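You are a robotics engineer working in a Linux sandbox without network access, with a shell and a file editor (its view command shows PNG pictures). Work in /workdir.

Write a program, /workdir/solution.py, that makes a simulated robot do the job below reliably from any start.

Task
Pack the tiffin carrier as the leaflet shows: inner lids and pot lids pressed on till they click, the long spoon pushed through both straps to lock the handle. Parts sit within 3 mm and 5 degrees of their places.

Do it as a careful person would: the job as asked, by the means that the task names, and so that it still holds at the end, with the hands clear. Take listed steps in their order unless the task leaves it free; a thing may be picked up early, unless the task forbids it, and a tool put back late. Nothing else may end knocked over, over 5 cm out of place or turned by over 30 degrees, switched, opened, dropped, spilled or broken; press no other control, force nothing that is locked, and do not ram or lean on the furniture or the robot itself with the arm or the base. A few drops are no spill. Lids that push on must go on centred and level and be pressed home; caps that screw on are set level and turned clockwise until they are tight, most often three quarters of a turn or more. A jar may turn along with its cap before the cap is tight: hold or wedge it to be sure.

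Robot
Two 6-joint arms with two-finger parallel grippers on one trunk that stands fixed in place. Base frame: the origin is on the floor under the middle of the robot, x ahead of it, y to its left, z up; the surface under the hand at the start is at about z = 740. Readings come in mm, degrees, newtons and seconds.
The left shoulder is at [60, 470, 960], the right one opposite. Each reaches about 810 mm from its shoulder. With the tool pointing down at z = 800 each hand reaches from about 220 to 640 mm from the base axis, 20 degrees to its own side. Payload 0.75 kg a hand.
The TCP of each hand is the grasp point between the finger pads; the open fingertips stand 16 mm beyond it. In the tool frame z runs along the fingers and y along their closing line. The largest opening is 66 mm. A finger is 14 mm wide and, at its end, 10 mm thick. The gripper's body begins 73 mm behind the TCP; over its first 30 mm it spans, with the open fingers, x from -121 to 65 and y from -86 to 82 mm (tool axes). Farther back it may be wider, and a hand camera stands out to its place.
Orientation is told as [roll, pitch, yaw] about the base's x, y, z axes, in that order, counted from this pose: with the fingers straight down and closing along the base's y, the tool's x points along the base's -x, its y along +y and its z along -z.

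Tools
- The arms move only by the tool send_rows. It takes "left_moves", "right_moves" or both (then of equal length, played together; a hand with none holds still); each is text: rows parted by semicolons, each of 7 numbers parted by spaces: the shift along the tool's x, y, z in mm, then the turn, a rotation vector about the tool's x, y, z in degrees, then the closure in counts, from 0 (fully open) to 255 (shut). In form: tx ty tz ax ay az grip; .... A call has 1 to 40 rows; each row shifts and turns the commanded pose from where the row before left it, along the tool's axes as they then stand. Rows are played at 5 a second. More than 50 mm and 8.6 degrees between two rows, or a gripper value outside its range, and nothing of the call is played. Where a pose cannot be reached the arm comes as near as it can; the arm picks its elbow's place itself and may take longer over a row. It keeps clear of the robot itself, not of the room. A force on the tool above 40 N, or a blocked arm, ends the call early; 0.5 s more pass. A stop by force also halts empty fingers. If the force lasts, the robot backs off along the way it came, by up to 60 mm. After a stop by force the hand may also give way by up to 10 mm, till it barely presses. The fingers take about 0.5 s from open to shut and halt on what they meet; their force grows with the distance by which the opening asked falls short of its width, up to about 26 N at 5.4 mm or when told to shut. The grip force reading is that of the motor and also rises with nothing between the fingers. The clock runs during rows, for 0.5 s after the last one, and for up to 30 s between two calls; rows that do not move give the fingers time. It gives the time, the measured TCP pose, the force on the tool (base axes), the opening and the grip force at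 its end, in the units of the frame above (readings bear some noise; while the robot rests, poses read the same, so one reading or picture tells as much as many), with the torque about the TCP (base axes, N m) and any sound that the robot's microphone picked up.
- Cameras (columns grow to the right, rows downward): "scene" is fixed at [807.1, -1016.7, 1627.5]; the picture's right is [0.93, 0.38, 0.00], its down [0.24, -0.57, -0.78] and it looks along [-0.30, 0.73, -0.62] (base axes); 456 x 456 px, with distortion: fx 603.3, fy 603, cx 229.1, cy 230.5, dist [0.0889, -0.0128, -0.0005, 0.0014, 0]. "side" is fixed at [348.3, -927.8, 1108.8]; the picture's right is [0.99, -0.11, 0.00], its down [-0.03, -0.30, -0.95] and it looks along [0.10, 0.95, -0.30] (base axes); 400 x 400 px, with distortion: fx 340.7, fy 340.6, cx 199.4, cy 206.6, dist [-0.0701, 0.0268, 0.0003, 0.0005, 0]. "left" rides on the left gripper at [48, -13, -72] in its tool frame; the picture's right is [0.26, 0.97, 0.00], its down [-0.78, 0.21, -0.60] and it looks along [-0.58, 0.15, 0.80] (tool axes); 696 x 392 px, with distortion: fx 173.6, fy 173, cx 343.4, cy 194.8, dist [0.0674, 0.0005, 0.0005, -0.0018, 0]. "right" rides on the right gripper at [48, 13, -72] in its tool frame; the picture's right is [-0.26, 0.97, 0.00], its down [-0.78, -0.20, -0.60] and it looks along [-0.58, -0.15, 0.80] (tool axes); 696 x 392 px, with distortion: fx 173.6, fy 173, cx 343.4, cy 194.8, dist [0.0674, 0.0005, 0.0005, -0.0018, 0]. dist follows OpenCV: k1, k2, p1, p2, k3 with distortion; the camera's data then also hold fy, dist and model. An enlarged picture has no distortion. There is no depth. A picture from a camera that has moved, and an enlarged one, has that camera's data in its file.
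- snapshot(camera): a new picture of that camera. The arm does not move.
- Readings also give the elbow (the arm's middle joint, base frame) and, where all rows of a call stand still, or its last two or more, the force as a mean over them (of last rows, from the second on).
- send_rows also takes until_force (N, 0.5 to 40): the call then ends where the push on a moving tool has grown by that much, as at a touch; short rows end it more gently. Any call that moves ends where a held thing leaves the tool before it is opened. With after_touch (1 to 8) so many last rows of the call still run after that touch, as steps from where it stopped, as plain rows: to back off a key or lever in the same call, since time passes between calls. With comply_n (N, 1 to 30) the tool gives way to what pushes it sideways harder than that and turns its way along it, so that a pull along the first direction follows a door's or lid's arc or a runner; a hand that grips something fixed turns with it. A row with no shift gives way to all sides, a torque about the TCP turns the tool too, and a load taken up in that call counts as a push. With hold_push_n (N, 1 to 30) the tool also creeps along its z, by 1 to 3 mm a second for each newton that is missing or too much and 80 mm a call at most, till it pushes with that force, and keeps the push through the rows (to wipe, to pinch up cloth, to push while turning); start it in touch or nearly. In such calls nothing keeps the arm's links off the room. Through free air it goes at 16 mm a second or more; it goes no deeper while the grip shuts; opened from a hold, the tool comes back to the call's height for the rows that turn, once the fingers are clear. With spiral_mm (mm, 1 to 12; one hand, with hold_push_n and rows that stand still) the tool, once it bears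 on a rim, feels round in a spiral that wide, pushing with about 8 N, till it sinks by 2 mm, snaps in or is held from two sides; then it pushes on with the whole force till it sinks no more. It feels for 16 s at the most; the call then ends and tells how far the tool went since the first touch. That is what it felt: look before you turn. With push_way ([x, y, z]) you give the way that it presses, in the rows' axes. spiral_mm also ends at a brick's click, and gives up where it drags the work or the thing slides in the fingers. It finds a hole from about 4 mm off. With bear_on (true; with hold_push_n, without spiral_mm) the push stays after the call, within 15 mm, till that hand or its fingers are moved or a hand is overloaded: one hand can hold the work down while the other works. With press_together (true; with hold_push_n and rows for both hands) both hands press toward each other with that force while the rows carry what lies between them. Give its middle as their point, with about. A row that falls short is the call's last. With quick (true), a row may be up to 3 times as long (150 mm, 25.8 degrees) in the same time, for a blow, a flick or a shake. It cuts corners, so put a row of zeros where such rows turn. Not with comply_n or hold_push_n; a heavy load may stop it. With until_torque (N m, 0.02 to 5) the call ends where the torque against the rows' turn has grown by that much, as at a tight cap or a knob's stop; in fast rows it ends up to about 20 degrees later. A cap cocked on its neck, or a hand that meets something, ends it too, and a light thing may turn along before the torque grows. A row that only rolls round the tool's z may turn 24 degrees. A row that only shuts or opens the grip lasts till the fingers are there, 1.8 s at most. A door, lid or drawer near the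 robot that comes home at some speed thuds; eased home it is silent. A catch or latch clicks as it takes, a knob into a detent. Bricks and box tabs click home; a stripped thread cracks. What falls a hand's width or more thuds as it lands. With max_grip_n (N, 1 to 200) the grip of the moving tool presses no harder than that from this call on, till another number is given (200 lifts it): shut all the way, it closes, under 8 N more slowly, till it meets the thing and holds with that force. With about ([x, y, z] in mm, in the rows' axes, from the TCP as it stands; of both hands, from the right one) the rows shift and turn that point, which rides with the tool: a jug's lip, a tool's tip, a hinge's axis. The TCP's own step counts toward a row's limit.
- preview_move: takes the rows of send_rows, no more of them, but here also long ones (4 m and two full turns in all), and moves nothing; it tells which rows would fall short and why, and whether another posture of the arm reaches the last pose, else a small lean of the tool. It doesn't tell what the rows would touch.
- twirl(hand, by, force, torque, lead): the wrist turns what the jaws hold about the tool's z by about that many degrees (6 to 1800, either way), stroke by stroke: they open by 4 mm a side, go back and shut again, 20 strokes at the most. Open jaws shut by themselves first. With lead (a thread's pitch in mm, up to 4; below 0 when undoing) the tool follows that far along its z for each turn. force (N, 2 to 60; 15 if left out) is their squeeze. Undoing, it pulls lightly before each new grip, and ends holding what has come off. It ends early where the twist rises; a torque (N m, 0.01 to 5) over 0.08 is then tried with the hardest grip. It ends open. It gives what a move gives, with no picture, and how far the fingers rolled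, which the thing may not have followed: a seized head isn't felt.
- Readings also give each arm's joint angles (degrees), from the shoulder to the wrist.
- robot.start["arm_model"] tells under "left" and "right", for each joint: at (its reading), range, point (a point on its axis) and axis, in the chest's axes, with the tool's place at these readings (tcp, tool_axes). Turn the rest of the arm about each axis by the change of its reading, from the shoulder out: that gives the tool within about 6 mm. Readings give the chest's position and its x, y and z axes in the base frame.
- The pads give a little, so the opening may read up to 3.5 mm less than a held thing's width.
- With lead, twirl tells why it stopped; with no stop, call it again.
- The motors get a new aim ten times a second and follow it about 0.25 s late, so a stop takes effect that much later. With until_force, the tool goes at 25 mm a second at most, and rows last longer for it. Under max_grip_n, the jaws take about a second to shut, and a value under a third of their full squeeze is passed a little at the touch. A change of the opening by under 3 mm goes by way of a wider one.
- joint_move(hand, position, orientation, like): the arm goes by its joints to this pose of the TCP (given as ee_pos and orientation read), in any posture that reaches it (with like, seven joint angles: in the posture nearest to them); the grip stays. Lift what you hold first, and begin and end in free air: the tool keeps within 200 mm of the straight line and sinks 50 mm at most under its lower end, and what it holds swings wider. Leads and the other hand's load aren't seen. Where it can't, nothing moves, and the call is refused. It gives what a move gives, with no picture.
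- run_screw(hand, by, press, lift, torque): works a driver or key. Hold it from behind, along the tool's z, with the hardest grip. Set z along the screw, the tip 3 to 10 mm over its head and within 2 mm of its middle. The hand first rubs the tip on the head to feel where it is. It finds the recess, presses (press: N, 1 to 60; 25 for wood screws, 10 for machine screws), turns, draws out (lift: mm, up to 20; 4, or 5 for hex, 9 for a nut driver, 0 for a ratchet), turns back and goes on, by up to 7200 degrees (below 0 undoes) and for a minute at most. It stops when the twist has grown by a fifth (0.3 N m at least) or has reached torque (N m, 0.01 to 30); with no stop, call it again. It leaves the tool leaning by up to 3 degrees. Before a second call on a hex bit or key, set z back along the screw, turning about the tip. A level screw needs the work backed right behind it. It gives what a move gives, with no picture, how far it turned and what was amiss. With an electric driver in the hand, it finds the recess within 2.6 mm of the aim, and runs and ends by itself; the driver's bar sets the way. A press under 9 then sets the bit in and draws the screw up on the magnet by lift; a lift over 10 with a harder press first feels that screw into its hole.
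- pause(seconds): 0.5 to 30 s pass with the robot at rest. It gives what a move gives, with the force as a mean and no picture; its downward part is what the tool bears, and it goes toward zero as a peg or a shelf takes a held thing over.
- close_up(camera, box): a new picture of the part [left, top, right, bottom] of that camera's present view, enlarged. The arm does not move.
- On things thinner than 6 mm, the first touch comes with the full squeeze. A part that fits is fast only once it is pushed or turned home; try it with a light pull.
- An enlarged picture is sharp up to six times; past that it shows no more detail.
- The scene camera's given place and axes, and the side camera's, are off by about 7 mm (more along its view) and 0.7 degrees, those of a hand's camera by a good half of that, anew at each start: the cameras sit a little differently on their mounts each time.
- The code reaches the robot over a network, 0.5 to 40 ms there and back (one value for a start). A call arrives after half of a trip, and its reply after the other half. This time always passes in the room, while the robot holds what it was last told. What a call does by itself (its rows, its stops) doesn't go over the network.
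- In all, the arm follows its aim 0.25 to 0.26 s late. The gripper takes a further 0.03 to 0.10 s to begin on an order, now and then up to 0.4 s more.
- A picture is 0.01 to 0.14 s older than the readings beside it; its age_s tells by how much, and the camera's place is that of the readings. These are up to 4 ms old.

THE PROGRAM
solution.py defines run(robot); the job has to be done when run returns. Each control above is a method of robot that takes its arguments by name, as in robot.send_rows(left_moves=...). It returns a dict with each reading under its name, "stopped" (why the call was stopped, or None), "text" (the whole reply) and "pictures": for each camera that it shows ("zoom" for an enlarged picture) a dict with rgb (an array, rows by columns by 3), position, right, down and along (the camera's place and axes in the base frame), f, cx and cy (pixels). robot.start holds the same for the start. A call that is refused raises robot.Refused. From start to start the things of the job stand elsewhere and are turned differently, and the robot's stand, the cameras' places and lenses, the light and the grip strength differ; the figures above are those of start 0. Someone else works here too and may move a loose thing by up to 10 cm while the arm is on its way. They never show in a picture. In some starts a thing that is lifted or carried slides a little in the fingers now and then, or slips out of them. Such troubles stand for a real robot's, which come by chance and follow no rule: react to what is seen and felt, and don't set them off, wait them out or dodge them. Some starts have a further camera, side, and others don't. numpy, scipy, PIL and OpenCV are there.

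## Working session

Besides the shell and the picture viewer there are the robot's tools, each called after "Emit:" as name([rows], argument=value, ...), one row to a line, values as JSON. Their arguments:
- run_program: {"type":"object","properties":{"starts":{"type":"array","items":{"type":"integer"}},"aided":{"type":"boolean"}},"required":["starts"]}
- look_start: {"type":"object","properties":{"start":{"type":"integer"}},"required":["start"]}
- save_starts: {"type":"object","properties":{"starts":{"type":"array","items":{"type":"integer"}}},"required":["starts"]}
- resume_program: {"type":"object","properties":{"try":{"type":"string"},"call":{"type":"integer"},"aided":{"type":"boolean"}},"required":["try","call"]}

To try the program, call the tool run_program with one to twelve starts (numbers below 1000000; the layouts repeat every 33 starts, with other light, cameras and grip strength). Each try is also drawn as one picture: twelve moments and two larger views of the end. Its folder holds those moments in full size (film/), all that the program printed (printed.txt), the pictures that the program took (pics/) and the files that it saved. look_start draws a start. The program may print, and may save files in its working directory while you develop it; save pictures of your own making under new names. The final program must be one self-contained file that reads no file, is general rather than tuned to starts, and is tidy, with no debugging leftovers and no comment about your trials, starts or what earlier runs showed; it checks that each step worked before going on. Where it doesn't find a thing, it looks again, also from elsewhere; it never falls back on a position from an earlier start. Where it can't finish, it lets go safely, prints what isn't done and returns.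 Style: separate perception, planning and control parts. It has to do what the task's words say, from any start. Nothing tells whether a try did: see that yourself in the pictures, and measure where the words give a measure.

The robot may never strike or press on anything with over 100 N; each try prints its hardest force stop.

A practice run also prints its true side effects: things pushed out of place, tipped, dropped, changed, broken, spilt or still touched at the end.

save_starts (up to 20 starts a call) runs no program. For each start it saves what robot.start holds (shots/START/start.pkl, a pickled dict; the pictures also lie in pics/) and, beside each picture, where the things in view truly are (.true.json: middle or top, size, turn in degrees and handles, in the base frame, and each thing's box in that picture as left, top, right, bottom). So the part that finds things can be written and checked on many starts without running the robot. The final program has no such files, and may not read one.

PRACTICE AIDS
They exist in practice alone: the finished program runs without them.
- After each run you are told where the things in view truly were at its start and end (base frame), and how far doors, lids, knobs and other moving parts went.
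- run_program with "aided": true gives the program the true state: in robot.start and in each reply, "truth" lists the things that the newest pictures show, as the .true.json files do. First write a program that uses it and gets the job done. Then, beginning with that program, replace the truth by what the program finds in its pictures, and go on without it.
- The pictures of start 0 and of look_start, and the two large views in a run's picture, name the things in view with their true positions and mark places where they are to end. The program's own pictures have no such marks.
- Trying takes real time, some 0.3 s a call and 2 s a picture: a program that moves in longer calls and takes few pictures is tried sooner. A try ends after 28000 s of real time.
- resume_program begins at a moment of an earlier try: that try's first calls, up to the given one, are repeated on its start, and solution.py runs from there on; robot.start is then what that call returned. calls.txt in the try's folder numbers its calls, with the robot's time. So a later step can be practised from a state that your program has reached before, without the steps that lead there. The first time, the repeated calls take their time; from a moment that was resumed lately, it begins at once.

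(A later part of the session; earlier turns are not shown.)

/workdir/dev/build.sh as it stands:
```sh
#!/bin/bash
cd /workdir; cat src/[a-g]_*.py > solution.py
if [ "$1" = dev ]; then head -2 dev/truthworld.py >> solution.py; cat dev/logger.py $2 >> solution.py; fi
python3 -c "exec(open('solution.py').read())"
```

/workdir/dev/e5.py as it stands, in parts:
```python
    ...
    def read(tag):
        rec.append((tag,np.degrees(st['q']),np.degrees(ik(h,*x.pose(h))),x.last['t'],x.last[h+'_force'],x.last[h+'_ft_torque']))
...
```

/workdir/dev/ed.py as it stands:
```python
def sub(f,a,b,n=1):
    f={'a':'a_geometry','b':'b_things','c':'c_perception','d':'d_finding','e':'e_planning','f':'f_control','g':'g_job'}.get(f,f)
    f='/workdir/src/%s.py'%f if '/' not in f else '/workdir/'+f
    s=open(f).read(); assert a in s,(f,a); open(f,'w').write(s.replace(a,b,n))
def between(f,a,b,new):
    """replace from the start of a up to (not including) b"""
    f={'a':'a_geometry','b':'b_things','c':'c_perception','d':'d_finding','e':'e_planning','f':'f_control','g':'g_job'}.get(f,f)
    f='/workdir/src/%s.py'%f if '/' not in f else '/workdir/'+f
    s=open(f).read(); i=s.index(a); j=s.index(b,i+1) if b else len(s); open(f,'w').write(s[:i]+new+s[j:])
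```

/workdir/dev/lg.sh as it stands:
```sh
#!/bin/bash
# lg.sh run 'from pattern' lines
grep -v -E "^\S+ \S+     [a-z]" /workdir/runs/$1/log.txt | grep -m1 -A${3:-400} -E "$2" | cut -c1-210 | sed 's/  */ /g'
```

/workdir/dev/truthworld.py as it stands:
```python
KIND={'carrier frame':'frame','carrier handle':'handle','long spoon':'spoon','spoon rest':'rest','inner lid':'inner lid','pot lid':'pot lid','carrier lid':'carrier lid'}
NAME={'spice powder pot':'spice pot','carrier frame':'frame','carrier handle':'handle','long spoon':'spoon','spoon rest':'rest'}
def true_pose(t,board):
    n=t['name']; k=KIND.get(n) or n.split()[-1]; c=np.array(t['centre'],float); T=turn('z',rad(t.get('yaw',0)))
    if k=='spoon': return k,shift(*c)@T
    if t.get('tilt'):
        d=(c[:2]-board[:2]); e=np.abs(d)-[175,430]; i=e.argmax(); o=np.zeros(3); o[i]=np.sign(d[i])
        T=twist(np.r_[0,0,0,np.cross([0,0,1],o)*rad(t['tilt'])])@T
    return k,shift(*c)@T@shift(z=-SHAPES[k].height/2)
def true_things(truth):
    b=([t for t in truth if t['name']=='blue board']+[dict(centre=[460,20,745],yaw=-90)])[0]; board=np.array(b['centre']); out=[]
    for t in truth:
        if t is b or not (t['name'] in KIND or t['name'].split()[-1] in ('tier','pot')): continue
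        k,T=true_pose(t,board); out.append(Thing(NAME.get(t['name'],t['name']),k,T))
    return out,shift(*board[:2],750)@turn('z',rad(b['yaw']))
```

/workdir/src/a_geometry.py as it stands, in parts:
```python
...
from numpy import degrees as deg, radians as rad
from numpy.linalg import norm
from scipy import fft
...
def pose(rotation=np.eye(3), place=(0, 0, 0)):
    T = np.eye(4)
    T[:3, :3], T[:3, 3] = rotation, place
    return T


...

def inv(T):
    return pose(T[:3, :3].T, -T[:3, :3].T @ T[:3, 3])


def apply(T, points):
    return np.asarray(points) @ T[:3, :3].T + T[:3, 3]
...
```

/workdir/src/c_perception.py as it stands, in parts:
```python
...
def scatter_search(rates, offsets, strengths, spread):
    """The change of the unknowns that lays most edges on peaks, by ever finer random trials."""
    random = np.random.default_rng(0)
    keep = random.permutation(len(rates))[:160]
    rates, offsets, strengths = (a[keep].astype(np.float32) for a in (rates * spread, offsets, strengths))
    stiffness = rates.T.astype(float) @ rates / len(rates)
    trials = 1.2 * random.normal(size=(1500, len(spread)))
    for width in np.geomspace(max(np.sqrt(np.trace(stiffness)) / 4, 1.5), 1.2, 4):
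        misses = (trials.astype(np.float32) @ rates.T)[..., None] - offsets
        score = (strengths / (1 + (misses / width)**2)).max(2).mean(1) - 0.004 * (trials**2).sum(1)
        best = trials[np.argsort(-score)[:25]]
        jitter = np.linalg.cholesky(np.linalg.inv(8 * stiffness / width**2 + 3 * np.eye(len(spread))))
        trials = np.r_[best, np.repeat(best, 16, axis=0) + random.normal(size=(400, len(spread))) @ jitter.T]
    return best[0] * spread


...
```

```bash
cd /workdir; python3 - <<'E'
exec(open('/workdir/dev/ed.py').read())
sub('a','''def inv(T):
    return pose(T[:3, :3].T, -T[:3, :3].T @ T[:3, 3])


''','')
sub('a','from numpy.linalg import norm','from numpy.linalg import inv, norm')
E
sed -i 's/np\.linalg\.inv(/inv(/g' src/*.py; grep -n "linalg" src/*; dev/build.sh dev; cat /tmp/a.txt; dev/lg.sh 022_start18 "pick empty" 22; dev/lg.sh 022_start4 "pick|MISHAP" | grep -E "pick|MISH|inspect|lag|put"
```

```text
src/a_geometry.py:14:from numpy.linalg import inv, norm
src/c_perception.py:8:    u, _, v = np.linalg.svd(np.transpose([picture["right"], picture["down"], picture["along"]]))
src/c_perception.py:229:        jitter = np.linalg.cholesky(inv(8 * stiffness / width**2 + 3 * np.eye(len(spread))))
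src/c_perception.py:242:        change += np.linalg.solve(stiffness, rates.T @ (pulls * misses).sum(1) - change - error / (spread + 1e-9))
7 r26 l30 l23 l31 l22 r28 [r21>369,-148] l21 [r20>408,158] l20 [r27>379,-118] l27 r17 l5t58 r25 r30 370s
12 r31 l25 l21 l28 l20 r31 r25 r20 r19 r27 r13t50 r27 r29 53s
30 [carrier l r15>607,-44] r31 l25 l21 l29 l20 r31 r25 r22 r20 r27 r15t50 r28 r29 90s
10 r30 l25 l21 l29 l20 r31 r25 r23 r20 r27 r20t50 r27 r29 39s
2 r30 l26 l22 l29 l20 r31 r25 r23 r20 r26 r14t50 r26 r29 45s
1 r6 l24 l22 l32 l27 l31 [r31>369,-28] l31 [r26>369,-28] l26 [r30>369,-28] l30 [r26>369,-28] l26 l11t50 l26t41 r27 105s
4 r4 l29 l22 l32 l29 l31 [r24>408,1] l24 l26 [r30>369,-28] l30 [r26>369,-28] l26 l26 l26t41 r27 98s
19 r22 l29 l22 l32 l26 l28 [r22>417,-98] l22 [r16>427,-68] l16 [r23>417,-38] l23 [r20>417,-38] l20 l23 l30 r29 248s
23 r30 l30 l23 l31 l22 r31 r27 r15 r22 r25 l29 r28 r24 42s
28 r22 l25 l22 l32 l26 l28 [r26>379,-68] l26 [r22>379,-68] l22 [r29>379,-68] l29 [r24>379,-68] l24 l23 l27 r29 143s
[240 339] == pick empty tier right rating 32 tilt 7 heading 100>110 
[253 363] glide (0.6 0.6 -0.5)
[254 364] grasp: seen-survey (-0.9 0.4 0.7) tool err (-0.2 -0.3 1.2) width 2.7 147/95 281/94
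[257 368] lifted hand(-0.9 -0.4 -0.7)(-0.5 0.5 0.1) lean 0.3/1 w 2.7 94/90
[260 372] align rel (-132.7 0.2 17.8) ERR(-0.4 -0.9 -0.2) hand(-0.2 0.0 -0.1)(0.1 0.3 0.1) lean 0.7/1 fr (418.5 -28.9 750.8) 0.3 -89.7 190/87 257/89
[263 375] align rel (-35.2 -0.3 21.7) ERR(-0.9 -0.4 0.7) hand(-0.1 -0.0 0.1)(0.1 0.0 0.1) lean 0.3/0 fr (417.6 -29.3 750.0) 0.3 -89.1 190/90 210/91
[268 379] align rel (1.8 1.3 14.5) ERR(2.1 1.2 5.5) hand(0.0 -0.0 -0.1)(-0.2 -0.1 -0.1) lean 0.8/1 fr (416.5 -30.9 747.0) 0.7 -89.5 160/91 355/89
[271 382] glide (-0.2 0.6 1.0)
[272 384] bear 2 (0.6 0.9 3.9) F (0.4 0.0 12.1)
[276 387] glide (0.3 -0.2 0.2)
[277 388] bear 2 (0.6 -0.0 4.0) F (-0.2 0.1 14.8)
[281 391] inspect False (1.3 -2.6 0.6) 0.6 TRUE(1.0 -1.0 0.0) tilt 0 frame (414.0 -31.0) -90.0 300/82 198/95
[281 391] == pick empty tier right rating 32 tilt 15 heading 71>71 again
[288 405] inspect False (1.6 -3.6 4.1) 1.0 TRUE(0.0 -2.0 0.0) tilt 0 frame (414.0 -31.0) -90.0 217/78 203/72 250/90
[293 410] glide (-0.2 -0.5 -1.7)
[294 411] grasp: seen-survey (-0.3 1.0 -4.1) tool err (1.8 -0.1 2.2) width 4.0 
[298 414] align rel (2.8 1.3 17.8) ERR(1.1 -0.8 0.8) hand(-0.0 0.1 3.6)(-1.4 -0.1 -0.9) lean 0.7/0 fr (418.1 -28.6 750.0) 1.0 -88.4 176/79 274/77
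[301 417] glide (-0.7 0.3 -1.8)
[302 418] bear 2 (-1.0 -0.2 1.9) F (-0.1 0.0 3.4)
[306 422] glide (-0.8 0.5 -1.3)
[307 423] bear 2 (-0.8 0.6 1.1) F (-0.3 -0.5 9.7)
[311 426] inspect False (-1.6 -2.6 1.7) 0.7 TRUE(-0.1 -2.0 0.0) tilt 0 frame (414.0 -30.0) -90.0 212/75 234/80
[311 426] == pick empty tier right rating 32 tilt 22 heading 50>52 again
[37 58] == pick rice tier right rating 4 tilt 39 heading 39>60 
[50 103] lag 28 (44.3 58.4 51.5 -6.4 33.7 6.3) (-0.1 -2.3 0.3 -0.4 -0.4 0.2)
[51 106] lag 35 (44.3 53.4 49.3 -6.0 40.8 6.7) (0.1 -2.8 0.0 -0.5 -0.7 -0.7)
[70 129] lag 44 (60.5 63.8 39.4 -4.3 40.0 0.4) (-0.0 -3.9 1.1 -0.0 -1.4 -0.8)
[74 134] lag 46 (60.5 63.3 39.3 -4.0 40.6 -0.1) (0.1 -3.5 0.2 -0.1 -1.3 -0.9)
[81 140] inspect True (-0.0 1.4 -0.2) 0.2 TRUE(0.0 0.0 0.0) tilt 0 frame (468.0 123.0) -87.0 129/96 332/90
[81 140] == pick dal tier left rating 28 tilt 8 heading -70>-88 
[122 201] inspect True (1.3 0.8 0.5) 0.4 TRUE(1.0 -0.0 0.0) tilt 0 frame (468.0 123.0) -87.0 148/87 218/92
[122 201] == pick inner lid left rating 21 tilt 40 heading -90>2 
[156 251] inspect True (0.0 0.0 0.0) 0.0 TRUE(2.0 -0.1 12.5) tilt 0 frame (468.0 123.0) -87.0 
[156 251] == pick rasam tier left rating 32 tilt 15 heading 0>-38 
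[191 300] inspect True (0.6 -0.6 1.7) 0.4 TRUE(-0.0 -2.0 0.0) tilt 0 frame (468.0 123.0) -87.0 162/85 210/92
[191 300] == pick inner lid left rating 29 tilt 9 heading -30>-69 
[225 349] inspect True (0.0 0.0 0.0) 0.0 TRUE(-0.0 -1.0 12.5) tilt 1 frame (468.0 123.0) -87.0 
[225 349] == pick empty tier left rating 31 tilt 30 heading -50>-38 
[260 393] inspect True (0.1 -1.5 0.8) 0.5 TRUE(0.9 -2.0 0.0) tilt 0 frame (468.0 123.0) -87.0 139/88 206/87
[260 393] == pick cashew pot right rating 27 tilt 15 heading -0>30 
[277 430] put down at (416.1 -7.3 750.0)
[285 442] == pick cashew pot left rating 26 tilt 22 heading 5>-2 
[320 498] inspect True (0.1 -0.4 0.6) 1.0 TRUE(0.3 -1.5 0.5) tilt 0 frame (468.0 123.0) -87.0 176/92 222/98
[320 498] == pick spice pot left rating 25 tilt 8 heading -75>-47 
[360 552] inspect False (-1.6 2.2 1.0) 1.5 TRUE(-1.3 0.5 0.5) tilt 0 frame (468.0 123.0) -87.0 312/88 170/99
[360 552] == pick spice pot left rating 19 tilt 14 heading -40>-37 again
[367 568] inspect False (-1.8 2.9 1.3) 1.2 TRUE(-1.3 1.0 0.5) tilt 0 frame (468.0 123.0) -87.0 166/68 327/81 177/95
[390 590] inspect True (1.1 -0.1 -0.8) 1.0 TRUE(0.6 -1.4 0.5) tilt 0 frame (468.0 122.0) -87.0 405/85 224/97
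[390 590] == pick pot lid right rating 30 tilt 8 heading 40>60 
[407 617] put down at (377.3 -27.0 750.0)
[415 628] == pick pot lid left rating 30 tilt 22 heading -60>-56 
[460 681] inspect True (0.2 -0.8 -0.1) 0.1 TRUE(-0.8 -2.7 0.0) tilt 0 frame (468.0 122.0) -87.0 207/96 80/100
[460 681] == pick pot lid right rating 25 tilt 8 heading 20>50 
[477 708] put down at (377.3 -27.0 750.0)
[485 720] == pick pot lid left rating 25 tilt 30 heading -20>34 
[530 776] inspect False (2.6 -1.8 2.3) 0.9 TRUE(1.6 -1.9 0.0) tilt 0 frame (468.0 122.0) -87.0 161/90 132/100
[530 776] == pick spice pot's lid left rating 22 tilt 22 heading 34>43 again
[545 858] inspect False (2.3 -1.0 0.3) 1.9 TRUE(1.6 -2.0 0.0) tilt 0 frame (468.0 122.0) -87.0 186/62 150/94 78/100
```

Emit:
run_program(starts=[0,18,3,4,10,16], aided=true)

```text
start 0: the program ran to its end; ended at 1173 s after 802 calls; force stops 0; side effects: none; picture: runs/023_start0/film.png
truly, at the start (base frame, mm): carrier frame middle [415.0, 20.0, 875.0], turned -90.0 degrees; rice tier middle [550.0, -140.0, 777.0], turned -90.0 degrees; dal tier middle [585.0, 168.0, 777.0], turned 100.0 degrees; rasam tier middle [633.0, 373.0, 777.0], turned 9.0 degrees; empty tier middle [400.0, -140.0, 777.0], turned -90.0 degrees; spice powder pot middle [515.0, -255.0, 762.0], turned -90.0 degrees; cashew pot middle [528.0, -404.0, 762.0], turned 162.0 degrees; carrier lid middle [570.0, 20.0, 764.0], turned -90.0 degrees; carrier handle middle [335.0, -280.0, 777.0], turned -90.0 degrees; long spoon middle [312.0, 28.0, 768.0], turned -90.0 degrees; inner lid middle [400.0, 180.0, 758.0], turned -90.0 degrees; inner lid middle [430.0, 393.0, 758.0], turned -3.0 degrees; pot lid middle [377.0, -415.0, 758.0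], turned -106.0 degrees; pot lid middle [425.0, -255.0, 760.0], turned -90.0 degrees; spoon rest middle [312.0, 45.0, 760.0], turned -90.0 degrees; blue board middle [460.0, 20.0, 745.0], turned -90.0 degrees
truly, at the end (base frame, mm): carrier frame middle [406.0, 16.0, 875.0], turned -100.0 degrees; rice tier middle [407.0, 16.0, 781.0], turned -69.0 degrees; dal tier middle [406.0, 16.0, 830.0], turned 71.0 degrees; rasam tier middle [406.0, 15.0, 879.0], turned -59.0 degrees; empty tier middle [406.0, 16.0, 928.0], turned -87.0 degrees; spice powder pot middle [411.0, 43.0, 918.0], turned -77.0 degrees; cashew pot middle [399.0, -8.0, 918.0], turned -144.0 degrees; carrier lid middle [405.0, 17.0, 964.0], turned -42.0 degrees; carrier handle middle [405.0, 17.0, 1005.0], turned 80.0 degrees; long spoon middle [531.0, -31.0, 754.0], turned -135.0 degrees; inner lid middle [406.0, 16.0, 843.0], turned -100.0 degrees; inner lid middle [406.0, 15.0, 892.0], turned -54.0 degrees; pot lid middle [411.0, 43.0, 937.0], turned 55.0 degrees; pot lid middle [399.0, -8.0, 937.0], turned -126.0 degrees; orange t-shirt middle [388.0, 612.0, 778.0]; blue plastic basin middle [495.0, 607.0, 765.0], turned -90.0 degrees
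spoon: the spoon is not in the fingers
spoon: no hand can bring the spoon to its place
spoon: no hand can bring the spoon to its place
spoon: no hand can bring the spoon to its place
spoon: no hand can bring the spoon to its place

start 18: the program ran to its end; ended at 948 s after 695 calls; force stops 0; side effects: none; picture: runs/023_start18/film.png
truly, at the start (base frame, mm): carrier frame middle [415.0, -30.0, 875.0], turned -90.0 degrees; rice tier middle [550.0, -190.0, 777.0], turned -90.0 degrees; dal tier middle [550.0, 130.0, 777.0], turned -90.0 degrees; rasam tier middle [559.0, 309.0, 777.0], turned -131.0 degrees; empty tier middle [400.0, -190.0, 777.0], turned -90.0 degrees; spice powder pot middle [605.0, -323.0, 762.0], turned 134.0 degrees; cashew pot middle [534.0, -409.0, 762.0], turned 112.0 degrees; carrier lid middle [570.0, -30.0, 764.0], turned -90.0 degrees; carrier handle middle [335.0, -330.0, 777.0], turned -90.0 degrees; long spoon middle [312.0, -22.0, 768.0], turned -90.0 degrees; inner lid middle [400.0, 130.0, 758.0], turned -90.0 degrees; inner lid middle [329.0, 348.0, 758.0], turned 172.0 degrees; pot lid middle [447.0, -440.0, 760.0], turned 33.0 degrees; pot lid middle [425.0, -305.0, 760.0], turned -90.0 degrees; spoon rest middle [312.0, -5.0, 760.0], turned -90.0 degrees; blue board middle [460.0, -30.0, 745.0], turned -90.0 degrees
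truly, at the end (base frame, mm): carrier frame middle [415.0, -30.0, 875.0], turned -90.0 degrees; rice tier middle [414.0, -29.0, 781.0], turned -76.0 degrees; dal tier middle [414.0, -29.0, 830.0], turned -101.0 degrees; rasam tier middle [413.0, -29.0, 879.0], turned 169.0 degrees; empty tier middle [412.0, -29.0, 928.0], turned -76.0 degrees; spice powder pot middle [413.0, -1.0, 918.0], turned 150.0 degrees; cashew pot middle [413.0, -55.0, 918.0], turned 154.0 degrees; carrier lid middle [413.0, -28.0, 964.0], turned -147.0 degrees; carrier handle middle [414.0, -29.0, 1005.0], turned -90.0 degrees; long spoon middle [415.0, -54.0, 983.0], turned -90.0 degrees; inner lid middle [414.0, -29.0, 843.0], turned -97.0 degrees; inner lid middle [413.0, -29.0, 892.0], turned 102.0 degrees; pot lid middle [413.0, -1.0, 937.0], turned 38.0 degrees; pot lid middle [413.0, -55.0, 937.0], turned -63.0 degrees; orange t-shirt middle [389.0, 562.0, 778.0]; blue plastic basin middle [495.0, 557.0, 765.0], turned -90.0 degrees
handle: the handle doesn't go in
The carrier is packed.

start 3: the program ran to its end; ended at 874 s after 633 calls; force stops 0; side effects: none; picture: runs/023_start3/film.png
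truly, at the start (base frame, mm): carrier frame middle [415.0, 20.0, 875.0], turned -90.0 degrees; rice tier middle [550.0, -140.0, 777.0], turned -90.0 degrees; dal tier middle [550.0, 180.0, 777.0], turned -90.0 degrees; rasam tier middle [587.0, 319.0, 777.0], turned 86.0 degrees; empty tier middle [400.0, -140.0, 777.0], turned -90.0 degrees; spice powder pot middle [515.0, -255.0, 762.0], turned -90.0 degrees; cashew pot middle [517.0, -325.0, 762.0], turned 111.0 degrees; carrier lid middle [570.0, 20.0, 764.0], turned -90.0 degrees; carrier handle middle [335.0, -280.0, 777.0], turned -90.0 degrees; long spoon middle [312.0, 28.0, 768.0], turned -90.0 degrees; inner lid middle [400.0, 180.0, 758.0], turned -90.0 degrees; inner lid middle [337.0, 393.0, 758.0], turned 172.0 degrees; pot lid middle [425.0, -335.0, 760.0], turned -90.0 degrees; pot lid middle [425.0, -255.0, 760.0], turned -90.0 degrees; spoon rest middle [312.0, 45.0, 760.0], turned -90.0 degrees; blue board middle [460.0, 20.0, 745.0], turned -90.0 degrees
truly, at the end (base frame, mm): carrier frame middle [418.0, 20.0, 875.0], turned -88.0 degrees; rice tier middle [418.0, 19.0, 781.0], turned -66.0 degrees; dal tier middle [417.0, 20.0, 830.0], turned -117.0 degrees; rasam tier middle [417.0, 20.0, 879.0], turned 34.0 degrees; empty tier middle [417.0, 20.0, 928.0], turned -75.0 degrees; spice powder pot middle [414.0, 46.0, 918.0], turned -55.0 degrees; cashew pot middle [419.0, -6.0, 918.0], turned -150.0 degrees; carrier lid middle [416.0, 20.0, 964.0], turned -32.0 degrees; carrier handle middle [419.0, 19.0, 1005.0], turned 91.0 degrees; long spoon middle [420.0, -1.0, 983.0], turned -88.0 degrees; inner lid middle [417.0, 20.0, 843.0], turned -87.0 degrees; inner lid middle [417.0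, 20.0, 892.0], turned 135.0 degrees; pot lid middle [414.0, 46.0, 937.0], turned -94.0 degrees; pot lid middle [419.0, -6.0, 937.0], turned -99.0 degrees; orange t-shirt middle [389.0, 612.0, 778.0]; blue plastic basin middle [495.0, 607.0, 765.0], turned -90.0 degrees
The carrier is packed.

start 4: the program ran to its end; ended at 935 s after 658 calls; force stops 0; side effects: tiffin handle is still touched; picture: runs/023_start4/film.png
truly, at the start (base frame, mm): carrier frame middle [465.0, 120.0, 875.0], turned -90.0 degrees; rice tier middle [600.0, -40.0, 777.0], turned -90.0 degrees; dal tier middle [668.0, 287.0, 777.0], turned -135.0 degrees; rasam tier middle [630.0, 453.0, 777.0], turned -96.0 degrees; empty tier middle [459.0, -20.0, 777.0], turned -96.0 degrees; spice powder pot middle [345.0, -44.0, 762.0], turned 86.0 degrees; cashew pot middle [553.0, -270.0, 762.0], turned -12.0 degrees; carrier lid middle [620.0, 120.0, 764.0], turned -90.0 degrees; carrier handle middle [385.0, -180.0, 777.0], turned -90.0 degrees; long spoon middle [362.0, 128.0, 768.0], turned -90.0 degrees; inner lid middle [450.0, 280.0, 758.0], turned -90.0 degrees; inner lid middle [479.0, 455.0, 758.0], turned -81.0 degrees; pot lid middle [466.0, -302.0, 760.0], turned 10.0 degrees; pot lid middle [475.0, -155.0, 760.0], turned -90.0 degrees; spoon rest middle [362.0, 145.0, 760.0], turned -90.0 degrees; blue board middle [510.0, 120.0, 745.0], turned -90.0 degrees
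truly, at the end (base frame, mm): carrier frame middle [465.0, 119.0, 875.0], turned -90.0 degrees; rice tier middle [465.0, 118.0, 781.0], turned -69.0 degrees; dal tier middle [465.0, 117.0, 830.0], turned -158.0 degrees; rasam tier middle [465.0, 118.0, 879.0], turned -143.0 degrees; empty tier middle [465.0, 118.0, 928.0], turned -97.0 degrees; spice powder pot middle [462.0, 145.0, 918.0], turned 106.0 degrees; cashew pot middle [464.0, 92.0, 918.0], turned 13.0 degrees; carrier lid middle [464.0, 119.0, 964.0], turned -30.0 degrees; carrier handle middle [406.0, 170.0, 1038.0], turned -88.0 degrees; long spoon middle [362.0, 128.0, 768.0], turned -90.0 degrees; inner lid middle [465.0, 117.0, 843.0], turned -110.0 degrees; inner lid middle [465.0, 118.0, 892.0], turned -121.0 degrees; pot lid middle [462.0, 145.0, 937.0], turned 122.0 degrees; pot lid middle [464.0, 92.0, 937.0], turned -69.0 degrees; spoon rest middle [362.0, 145.0, 760.0], turned -90.0 degrees; blue board middle [510.0, 120.0, 745.0], turned -90.0 degrees
handle: the handle doesn't go in
handle: there is no clear way for the left hand
handle: there is no clear way for the left hand
handle: there is no clear way for the left hand
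handle: there is no clear way for the left hand

start 10: the program ran to its end; ended at 1523 s after 882 calls; force stops 0; side effects: tiffin lid on the floor; picture: runs/023_start10/film.png
truly, at the start (base frame, mm): carrier frame middle [465.0, -30.0, 875.0], turned -90.0 degrees; rice tier middle [616.0, -194.0, 777.0], turned -77.0 degrees; dal tier middle [590.0, 129.0, 777.0], turned 163.0 degrees; rasam tier middle [663.0, 293.0, 777.0], turned -5.0 degrees; empty tier middle [450.0, -190.0, 777.0], turned -90.0 degrees; spice powder pot middle [589.0, -307.0, 762.0], turned 173.0 degrees; cashew pot middle [560.0, -474.0, 758.0], turned -128.0 degrees; carrier lid middle [626.0, -37.0, 764.0], turned -169.0 degrees; carrier handle middle [338.0, -323.0, 777.0], turned 106.0 degrees; long spoon middle [362.0, -22.0, 768.0], turned -90.0 degrees; inner lid middle [450.0, 130.0, 758.0], turned -90.0 degrees; inner lid middle [449.0, 319.0, 758.0], turned 55.0 degrees; pot lid middle [478.0, -399.0, 760.0], turned -160.0 degrees; pot lid middle [475.0, -305.0, 760.0], turned -90.0 degrees; spoon rest middle [362.0, -5.0, 760.0], turned -90.0 degrees; blue board middle [510.0, -30.0, 745.0], turned -90.0 degrees
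truly, at the end (base frame, mm): carrier frame middle [465.0, -29.0, 875.0], turned -90.0 degrees; rice tier middle [466.0, -29.0, 781.0], turned -56.0 degrees; dal tier middle [465.0, -29.0, 830.0], turned -158.0 degrees; rasam tier middle [464.0, -29.0, 879.0], turned -45.0 degrees; empty tier middle [464.0, -29.0, 928.0], turned -89.0 degrees; spice powder pot middle [462.0, -3.0, 918.0], turned -176.0 degrees; cashew pot middle [462.0, -55.0, 918.0], turned -59.0 degrees; carrier lid middle [840.0, -415.0, 14.0], turned 7.0 degrees; carrier handle middle [338.0, -323.0, 777.0], turned 105.0 degrees; long spoon middle [344.0, -24.0, 763.0], turned -62.0 degrees; inner lid middle [465.0, -29.0, 843.0], turned -89.0 degrees; inner lid middle [464.0, -29.0, 892.0], turned 4.0 degrees; pot lid middle [462.0, -3.0, 937.0], turned -157.0 degrees; pot lid middle [462.0, -55.0, 937.0], turned -80.0 degrees; orange t-shirt middle [439.0, 562.0, 778.0]; blue plastic basin middle [545.0, 557.0, 765.0], turned -90.0 degrees
rasam tier: stopped in row 10 (left hand): the held thing left the tool; the commanded pose is now the measured one
rasam tier: stopped in row 8 (left hand): the held thing left the tool; the commanded pose is now the measured one
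carrier lid: stopped in row 33 (right hand): the held thing left the tool; the commanded pose is now the measured one
carrier lid: the carrier lid was not found
carrier lid: the carrier lid was not found

start 16: the program ran to its end; ended at 1542 s after 814 calls; force stops 0; side effects: none; picture: runs/023_start16/film.png
truly, at the start (base frame, mm): carrier frame middle [415.0, 20.0, 875.0], turned -90.0 degrees; rice tier middle [550.0, -140.0, 777.0], turned -90.0 degrees; dal tier middle [653.0, 155.0, 775.0], turned 175.0 degrees; rasam tier middle [633.0, 362.0, 777.0], turned -25.0 degrees; empty tier middle [400.0, -140.0, 777.0], turned -90.0 degrees; spice powder pot middle [510.0, -245.0, 762.0], turned -162.0 degrees; cashew pot middle [386.0, -420.0, 759.0], turned -151.0 degrees; carrier lid middle [570.0, 20.0, 764.0], turned -90.0 degrees; carrier handle middle [335.0, -280.0, 777.0], turned -90.0 degrees; long spoon middle [312.0, 28.0, 768.0], turned -90.0 degrees; inner lid middle [400.0, 180.0, 758.0], turned -90.0 degrees; inner lid middle [445.0, 341.0, 758.0], turned -86.0 degrees; pot lid middle [425.0, -335.0, 760.0], turned -90.0 degrees; pot lid middle [425.0, -255.0, 760.0], turned -90.0 degrees; spoon rest middle [312.0, 45.0, 760.0], turned -90.0 degrees; blue board middle [460.0, 20.0, 745.0], turned -90.0 degrees
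truly, at the end (base frame, mm): carrier frame middle [415.0, 20.0, 875.0], turned -90.0 degrees; rice tier middle [415.0, 20.0, 781.0], turned -60.0 degrees; dal tier middle [414.0, 20.0, 830.0], turned 175.0 degrees; rasam tier middle [415.0, 21.0, 879.0], turned -81.0 degrees; empty tier middle [415.0, 21.0, 928.0], turned -77.0 degrees; spice powder pot middle [510.0, -245.0, 762.0], turned -162.0 degrees; cashew pot middle [380.0, -280.0, 762.0], turned -46.0 degrees; carrier lid middle [570.0, 20.0, 764.0], turned -90.0 degrees; carrier handle middle [335.0, -280.0, 777.0], turned -90.0 degrees; long spoon middle [312.0, 28.0, 768.0], turned -90.0 degrees; inner lid middle [414.0, 20.0, 843.0], turned -89.0 degrees; inner lid middle [415.0, 21.0, 892.0], turned -126.0 degrees; pot lid middle [425.0, -335.0, 760.0], turned -90.0 degrees; pot lid middle [425.0, -255.0, 760.0], turned -90.0 degrees; orange t-shirt middle [389.0, 612.0, 778.0]; blue plastic basin middle [495.0, 607.0, 765.0], turned -90.0 degrees
cashew pot: stopped in row 16 (right hand): the held thing left the tool; the commanded pose is now the measured one
cashew pot: the cashew pot was not found
cashew pot: the cashew pot was not found
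cashew pot: the cashew pot was not found
cashew pot: the cashew pot was not found
```

```bash
cd /workdir; dev/lg.sh 023_start0 "pick handle" 60 | grep -v survey | cut -c1-190
```

```text
[514 726] == pick handle right rating 27 tilt 36 heading -79>99 
[527 747] glide (-1.2 -0.4 -1.3)
[531 751] lifted hand(0.4 -0.2 0.8)(0.5 -0.7 -0.6) lean 0.4/1 w 15.0 83/73
[535 762] align rel (50.1 -38.0 44.2) ERR(-1.9 0.0 2.2) hand(1.0 -0.7 0.4)(1.1 -1.4 -0.5) lean 1.9/2 fr (418.4 14.9 747.7) 0.2 -91.2 166/78 103/91
[539 767] align rel (0.5 -0.6 31.7) ERR(-1.5 0.4 1.7) hand(0.4 0.2 -0.0)(0.3 -0.9 -0.6) lean 1.1/2 fr (418.4 14.9 747.7) 0.2 -91.2 168/79 FAIL6/33
[542 770] glide (0.3 0.1 1.4)
[543 771] bear 0 (0.2 -0.7 3.4) F (0.2 0.0 0.8)
[544 772] bear 0 (0.2 -0.1 3.7) F (0.4 0.0 0.9)
[545 773] bear 0 (-0.0 -0.3 2.4) F (0.1 1.3 0.6)
[546 774] bear 0 (0.7 0.4 6.1) F (-1.5 -1.6 7.1)
[550 777] inspect False (-7.1 0.1 0.9) 1.7 TRUE(1.0 0.0 0.0) tilt 0 frame (415.0 20.0) -90.0 FAIL6/33 171/80
[550 777] == pick handle left rating 31 tilt 33 heading -98>-100 again
[558 793] inspect True (-0.3 2.0 -2.2) 1.0 TRUE(1.0 0.0 0.0) tilt 0 frame (415.0 20.0) -90.0 230/79 38/81 210/74
[558 793] == pick spoon right rating 20 tilt 41 heading 82>88 
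[571 813] glide (1.2 0.9 0.7)
[575 817] lifted hand(-0.0 -0.6 0.4)(1.8 0.1 0.6) lean 8.8/10 w 28.4 75/92
[578 822] align rel (-10.4 -172.2 6.2) ERR(-3.9 -0.1 2.2) hand(-0.1 0.3 -0.5)(0.0 -0.3 0.5) lean 0.8/2 fr (418.4 14.9 751.2) 0.1 -91.4 146/60 101/92
[580 824] glide (0.7 -0.5 -0.4)
[582 824] align rel (-14.6 -156.5 0.8) ERR(-15.1 -1.5 4.8) hand(0.8 -10.7 0.9)(1.1 0.6 7.3) lean 1.2/2 fr (418.3 15.7 750.7) 0.0 -91.3 86/74 80/92
[588 832] glide (-0.9 -0.0 0.3)
[590 832] align rel (-4.1 -129.0 0.5) ERR(-13.5 -0.0 5.5) hand(-0.2 0.2 0.5)(-0.6 0.3 -0.1) lean 0.7/3 fr (418.1 15.9 750.7) 0.1 -91.2 86/66 84/96
[592 837] glide (4.0 -3.0 0.2)
[594 837] align rel (5.6 -34.8 -2.0) ERR(-13.0 0.2 4.0) hand(0.2 -1.3 -1.9)(1.0 -1.2 1.0) lean 1.6/2 fr (416.5 15.3 751.0) 0.1 -91.7 78/75 98/93
[600 843] glide (1.4 0.1 0.0)
[602 843] align rel (5.8 -4.2 -0.2) ERR(-12.5 0.8 2.8) hand(-0.1 0.9 1.1)(0.4 0.8 -0.6) lean 1.0/3 fr (413.8 13.1 752.2) 0.2 -93.3 79/62 72/91
[604 845] glide (-3.4 2.6 1.1)
[605 846] !! None thud
[608 848] inspect False (-0.6 -12.0 1.1) 3.6 TRUE(3.6 131.1 -232.0) tilt 176 frame (406.0 16.0) -100.0 80/85 152/63
[608 848] == pick spoon right rating 32 tilt 8 heading 82>80 again
[614 857] inspect False (-1.0 -13.4 0.0) 5.8 TRUE(6.8 130.4 -232.0) tilt 176 frame (406.0 16.0) -100.0 461/68 116/68 228/64
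[619 862] glide (0.2 -0.0 -0.6)
[620 863] MISHAP the spoon is not in the fingers 
[658 921] MISHAP no hand can bring the spoon to its place 2523/61
[694 984] MISHAP no hand can bring the spoon to its place 2503/62
[730 1048] MISHAP no hand can bring the spoon to its place 2529/63
[766 1110] MISHAP no hand can bring the spoon to its place 2530/63
[802 1173] MISHAP no hand can bring the spoon to its place 2515/63
[802 1173] end cpu 224
```

```bash
cd /workdir; dev/lg.sh 023_start10 "pick rasam" 22 | cut -c1-250; dev/lg.sh 023_start10 "pick carrier" 10 | cut -c1-250;  dev/lg.sh 023_start16 "pick cashew" 12 | cut -c1-250
```

```text
[156 234] == pick rasam tier left rating 28 tilt 31 heading -10>-33 
[168 254] glide (-0.8 0.3 -0.1)
[169 254] grasp: seen-survey (-1.2 0.5 0.9) tool err (0.4 0.3 -0.2) width 4.0 150/99 282/97
[170 256] lag 28 (-22.7 49.1 65.4 8.8 38.1 -24.5) (-0.0 -2.1 -0.4 1.4 -0.1 -0.2)
[172 258] lifted hand(1.5 -1.9 -1.3)(-1.0 0.2 0.7) lean 1.1/1 w 4.1 91/95
[173 261] !! stopped in row 10 (left hand): the held thing left the tool; the commanded pose is now the measured one None
[173 261] MISHAP stopped in row 10 (left hand): the held thing left the tool; the commanded pose is now the measured one q (-37.0 24.0 92.0 20.2 37.4 -43.3) first (-23.4 40.3 64.9 9.5 44.1 -23.5) last (-72.
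[210 316] survey missing [] board (509.4 -30.9) l(-0.8 -0.0 -0.4 1.9 -0.3 3.9)(-2.3 1.5 -4.2) r(-0.3 0.0 -0.2 0.4 2.7 1.5)(0.0 2.3 5.5)
[210 316] == pick rasam tier left rating 27 tilt 31 heading -20>-40 
[221 358] glide (-0.1 -0.7 -0.7)
[222 359] grasp: seen-survey (-0.5 0.2 0.7) tool err (-0.6 0.2 0.6) width 2.7 2839/75 146/97 277/96
[223 361] lag 28 (-34.8 48.9 66.0 11.2 38.4 -28.0) (0.3 -2.9 0.7 0.1 -0.3 0.2)
[224 362] !! stopped in row 8 (left hand): the held thing left the tool; the commanded pose is now the measured one None
[224 362] MISHAP stopped in row 8 (left hand): the held thing left the tool; the commanded pose is now the measured one q (-34.8 44.3 63.7 9.6 42.9 -26.0) first (-34.5 45.4 66.5 11.0 38.8 -27.4) last (-34.5
[262 419] survey missing [] board (509.4 -30.9) l(-0.8 -0.0 -0.4 1.9 -0.3 3.9)(-2.3 1.5 -4.2) r(-0.3 0.0 -0.2 0.4 2.7 1.5)(0.0 2.3 5.5)
[262 419] == pick rasam tier left rating 26 tilt 41 heading -10>-40 
[273 463] glide (1.7 -0.8 0.6)
[274 464] grasp: seen-survey (-1.4 0.3 0.6) tool err (-2.6 0.1 0.9) width 4.0 2842/75 146/96 276/94
[275 465] lag 30 (-37.5 48.2 70.7 34.3 30.8 -58.9) (0.0 -2.3 -0.6 -0.2 0.5 0.8)
[276 468] lag 34 (-37.6 42.3 69.1 28.5 37.0 -51.9) (-0.0 -2.4 -0.9 -0.1 0.1 1.0)
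[277 468] lifted hand(7.7 -2.3 -0.1)(-0.1 -0.3 1.2) lean 0.1/0 w 3.9 85/97
[280 475] align rel (-131.4 0.3 25.8) ERR(0.2 2.2 0.8) hand(-0.1 -0.3 0.0)(-0.0 -0.0 0.2) lean 0.7/1 fr (463.2 -29.9 750.1) 0.2 -90.2 170/92 FAIL0/0
[283 478] align rel (-32.7 0.9 18.9) ERR(-0.1 0.9 -0.1) hand(0.1 -0.2 -0.1)(-0.3 -0.0 0.0) lean 0.8/1 fr (463.5 -29.3 751.1) 0.1 -89.5 172/90 61/90
[539 792] == pick carrier lid right rating 20 tilt 50 heading 68>16 
[552 814] glide (-1.3 0.7 -1.6)
[553 816] grasp: seen-survey (-1.7 -0.4 1.8) tool err (0.3 0.7 1.6) width 26.5 149/89 295/86
[556 820] lifted hand(-0.5 1.1 0.2)(0.0 -0.0 1.1) lean 0.5/0 w 26.5 109/88
[557 828] !! stopped in row 33 (right hand): the held thing left the tool; the commanded pose is now the measured one thud
[557 828] MISHAP stopped in row 33 (right hand): the held thing left the tool; the commanded pose is now the measured one q (70.0 7.9 96.0 -51.7 54.0 78.1) first (29.6 53.8 52.3 47.9 35.7 -68.5) last (74.9 
[558 829] !! None thud
[666 1040] survey missing ['carrier lid'] board (509.4 -30.9) l(-0.8 -0.0 -0.4 1.9 -0.3 3.9)(-2.3 1.5 -4.2) r(-0.3 0.0 -0.2 0.4 2.7 1.5)(0.0 2.3 5.5)
[666 1040] MISHAP the carrier lid was not found 2848/69 7081/71 5546/69
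[774 1280] survey missing ['carrier lid'] board (509.4 -30.9) l(-0.8 -0.0 -0.4 1.9 -0.3 3.9)(-2.3 1.5 -4.2) r(-0.3 0.0 -0.2 0.4 2.7 1.5)(0.0 2.3 5.5)
[774 1280] MISHAP the carrier lid was not found 2842/71 7108/71 5586/71
[256 372] == pick cashew pot right rating 23 tilt 2 heading -85>12 
[268 396] glide (-0.2 -0.4 -0.7)
[269 397] grasp: seen-survey (0.9 -0.5 0.6) tool err (-0.4 0.5 0.6) width 3.6 121/95 215/94
[272 400] lifted hand(5.0 -4.2 -1.6)(-2.4 -5.5 4.1) lean 20.1/22 w 3.2 48/95
[273 404] !! stopped in row 16 (right hand): the held thing left the tool; the commanded pose is now the measured one None
[273 404] MISHAP stopped in row 16 (right hand): the held thing left the tool; the commanded pose is now the measured one q (48.4 9.8 104.5 -12.5 65.4 80.9) first (8.7 9.8 119.1 -2.3 48.4 94.1) last (72.1 2
[382 625] survey missing ['pot'] board (458.3 20.4) l(-0.0 -0.3 -0.2 0.6 1.0 5.4)(-3.6 2.1 2.7) r(-0.2 -0.2 0.0 0.6 0.8 -1.3)(2.7 -4.1 -7.0)
[382 625] MISHAP the cashew pot was not found 2232/67 5367/68 4161/69
[490 860] survey missing ['pot'] board (458.3 20.4) l(-0.0 -0.3 -0.2 0.6 1.0 5.4)(-3.6 2.1 2.7) r(-0.2 -0.2 0.0 0.6 0.8 -1.3)(2.7 -4.1 -7.0)
[490 860] MISHAP the cashew pot was not found 2196/68 5362/69 4171/69
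[598 1088] survey missing ['pot'] board (458.3 20.4) l(-0.0 -0.3 -0.2 0.6 1.0 5.4)(-3.6 2.1 2.7) r(-0.2 -0.2 0.0 0.6 0.8 -1.3)(2.7 -4.1 -7.0)
[598 1088] MISHAP the cashew pot was not found 2219/68 5369/68 4197/67
[706 1307] survey missing ['pot'] board (458.3 20.4) l(-0.0 -0.3 -0.2 0.6 1.0 5.4)(-3.6 2.1 2.7) r(-0.2 -0.2 0.0 0.6 0.8 -1.3)(2.7 -4.1 -7.0)
```

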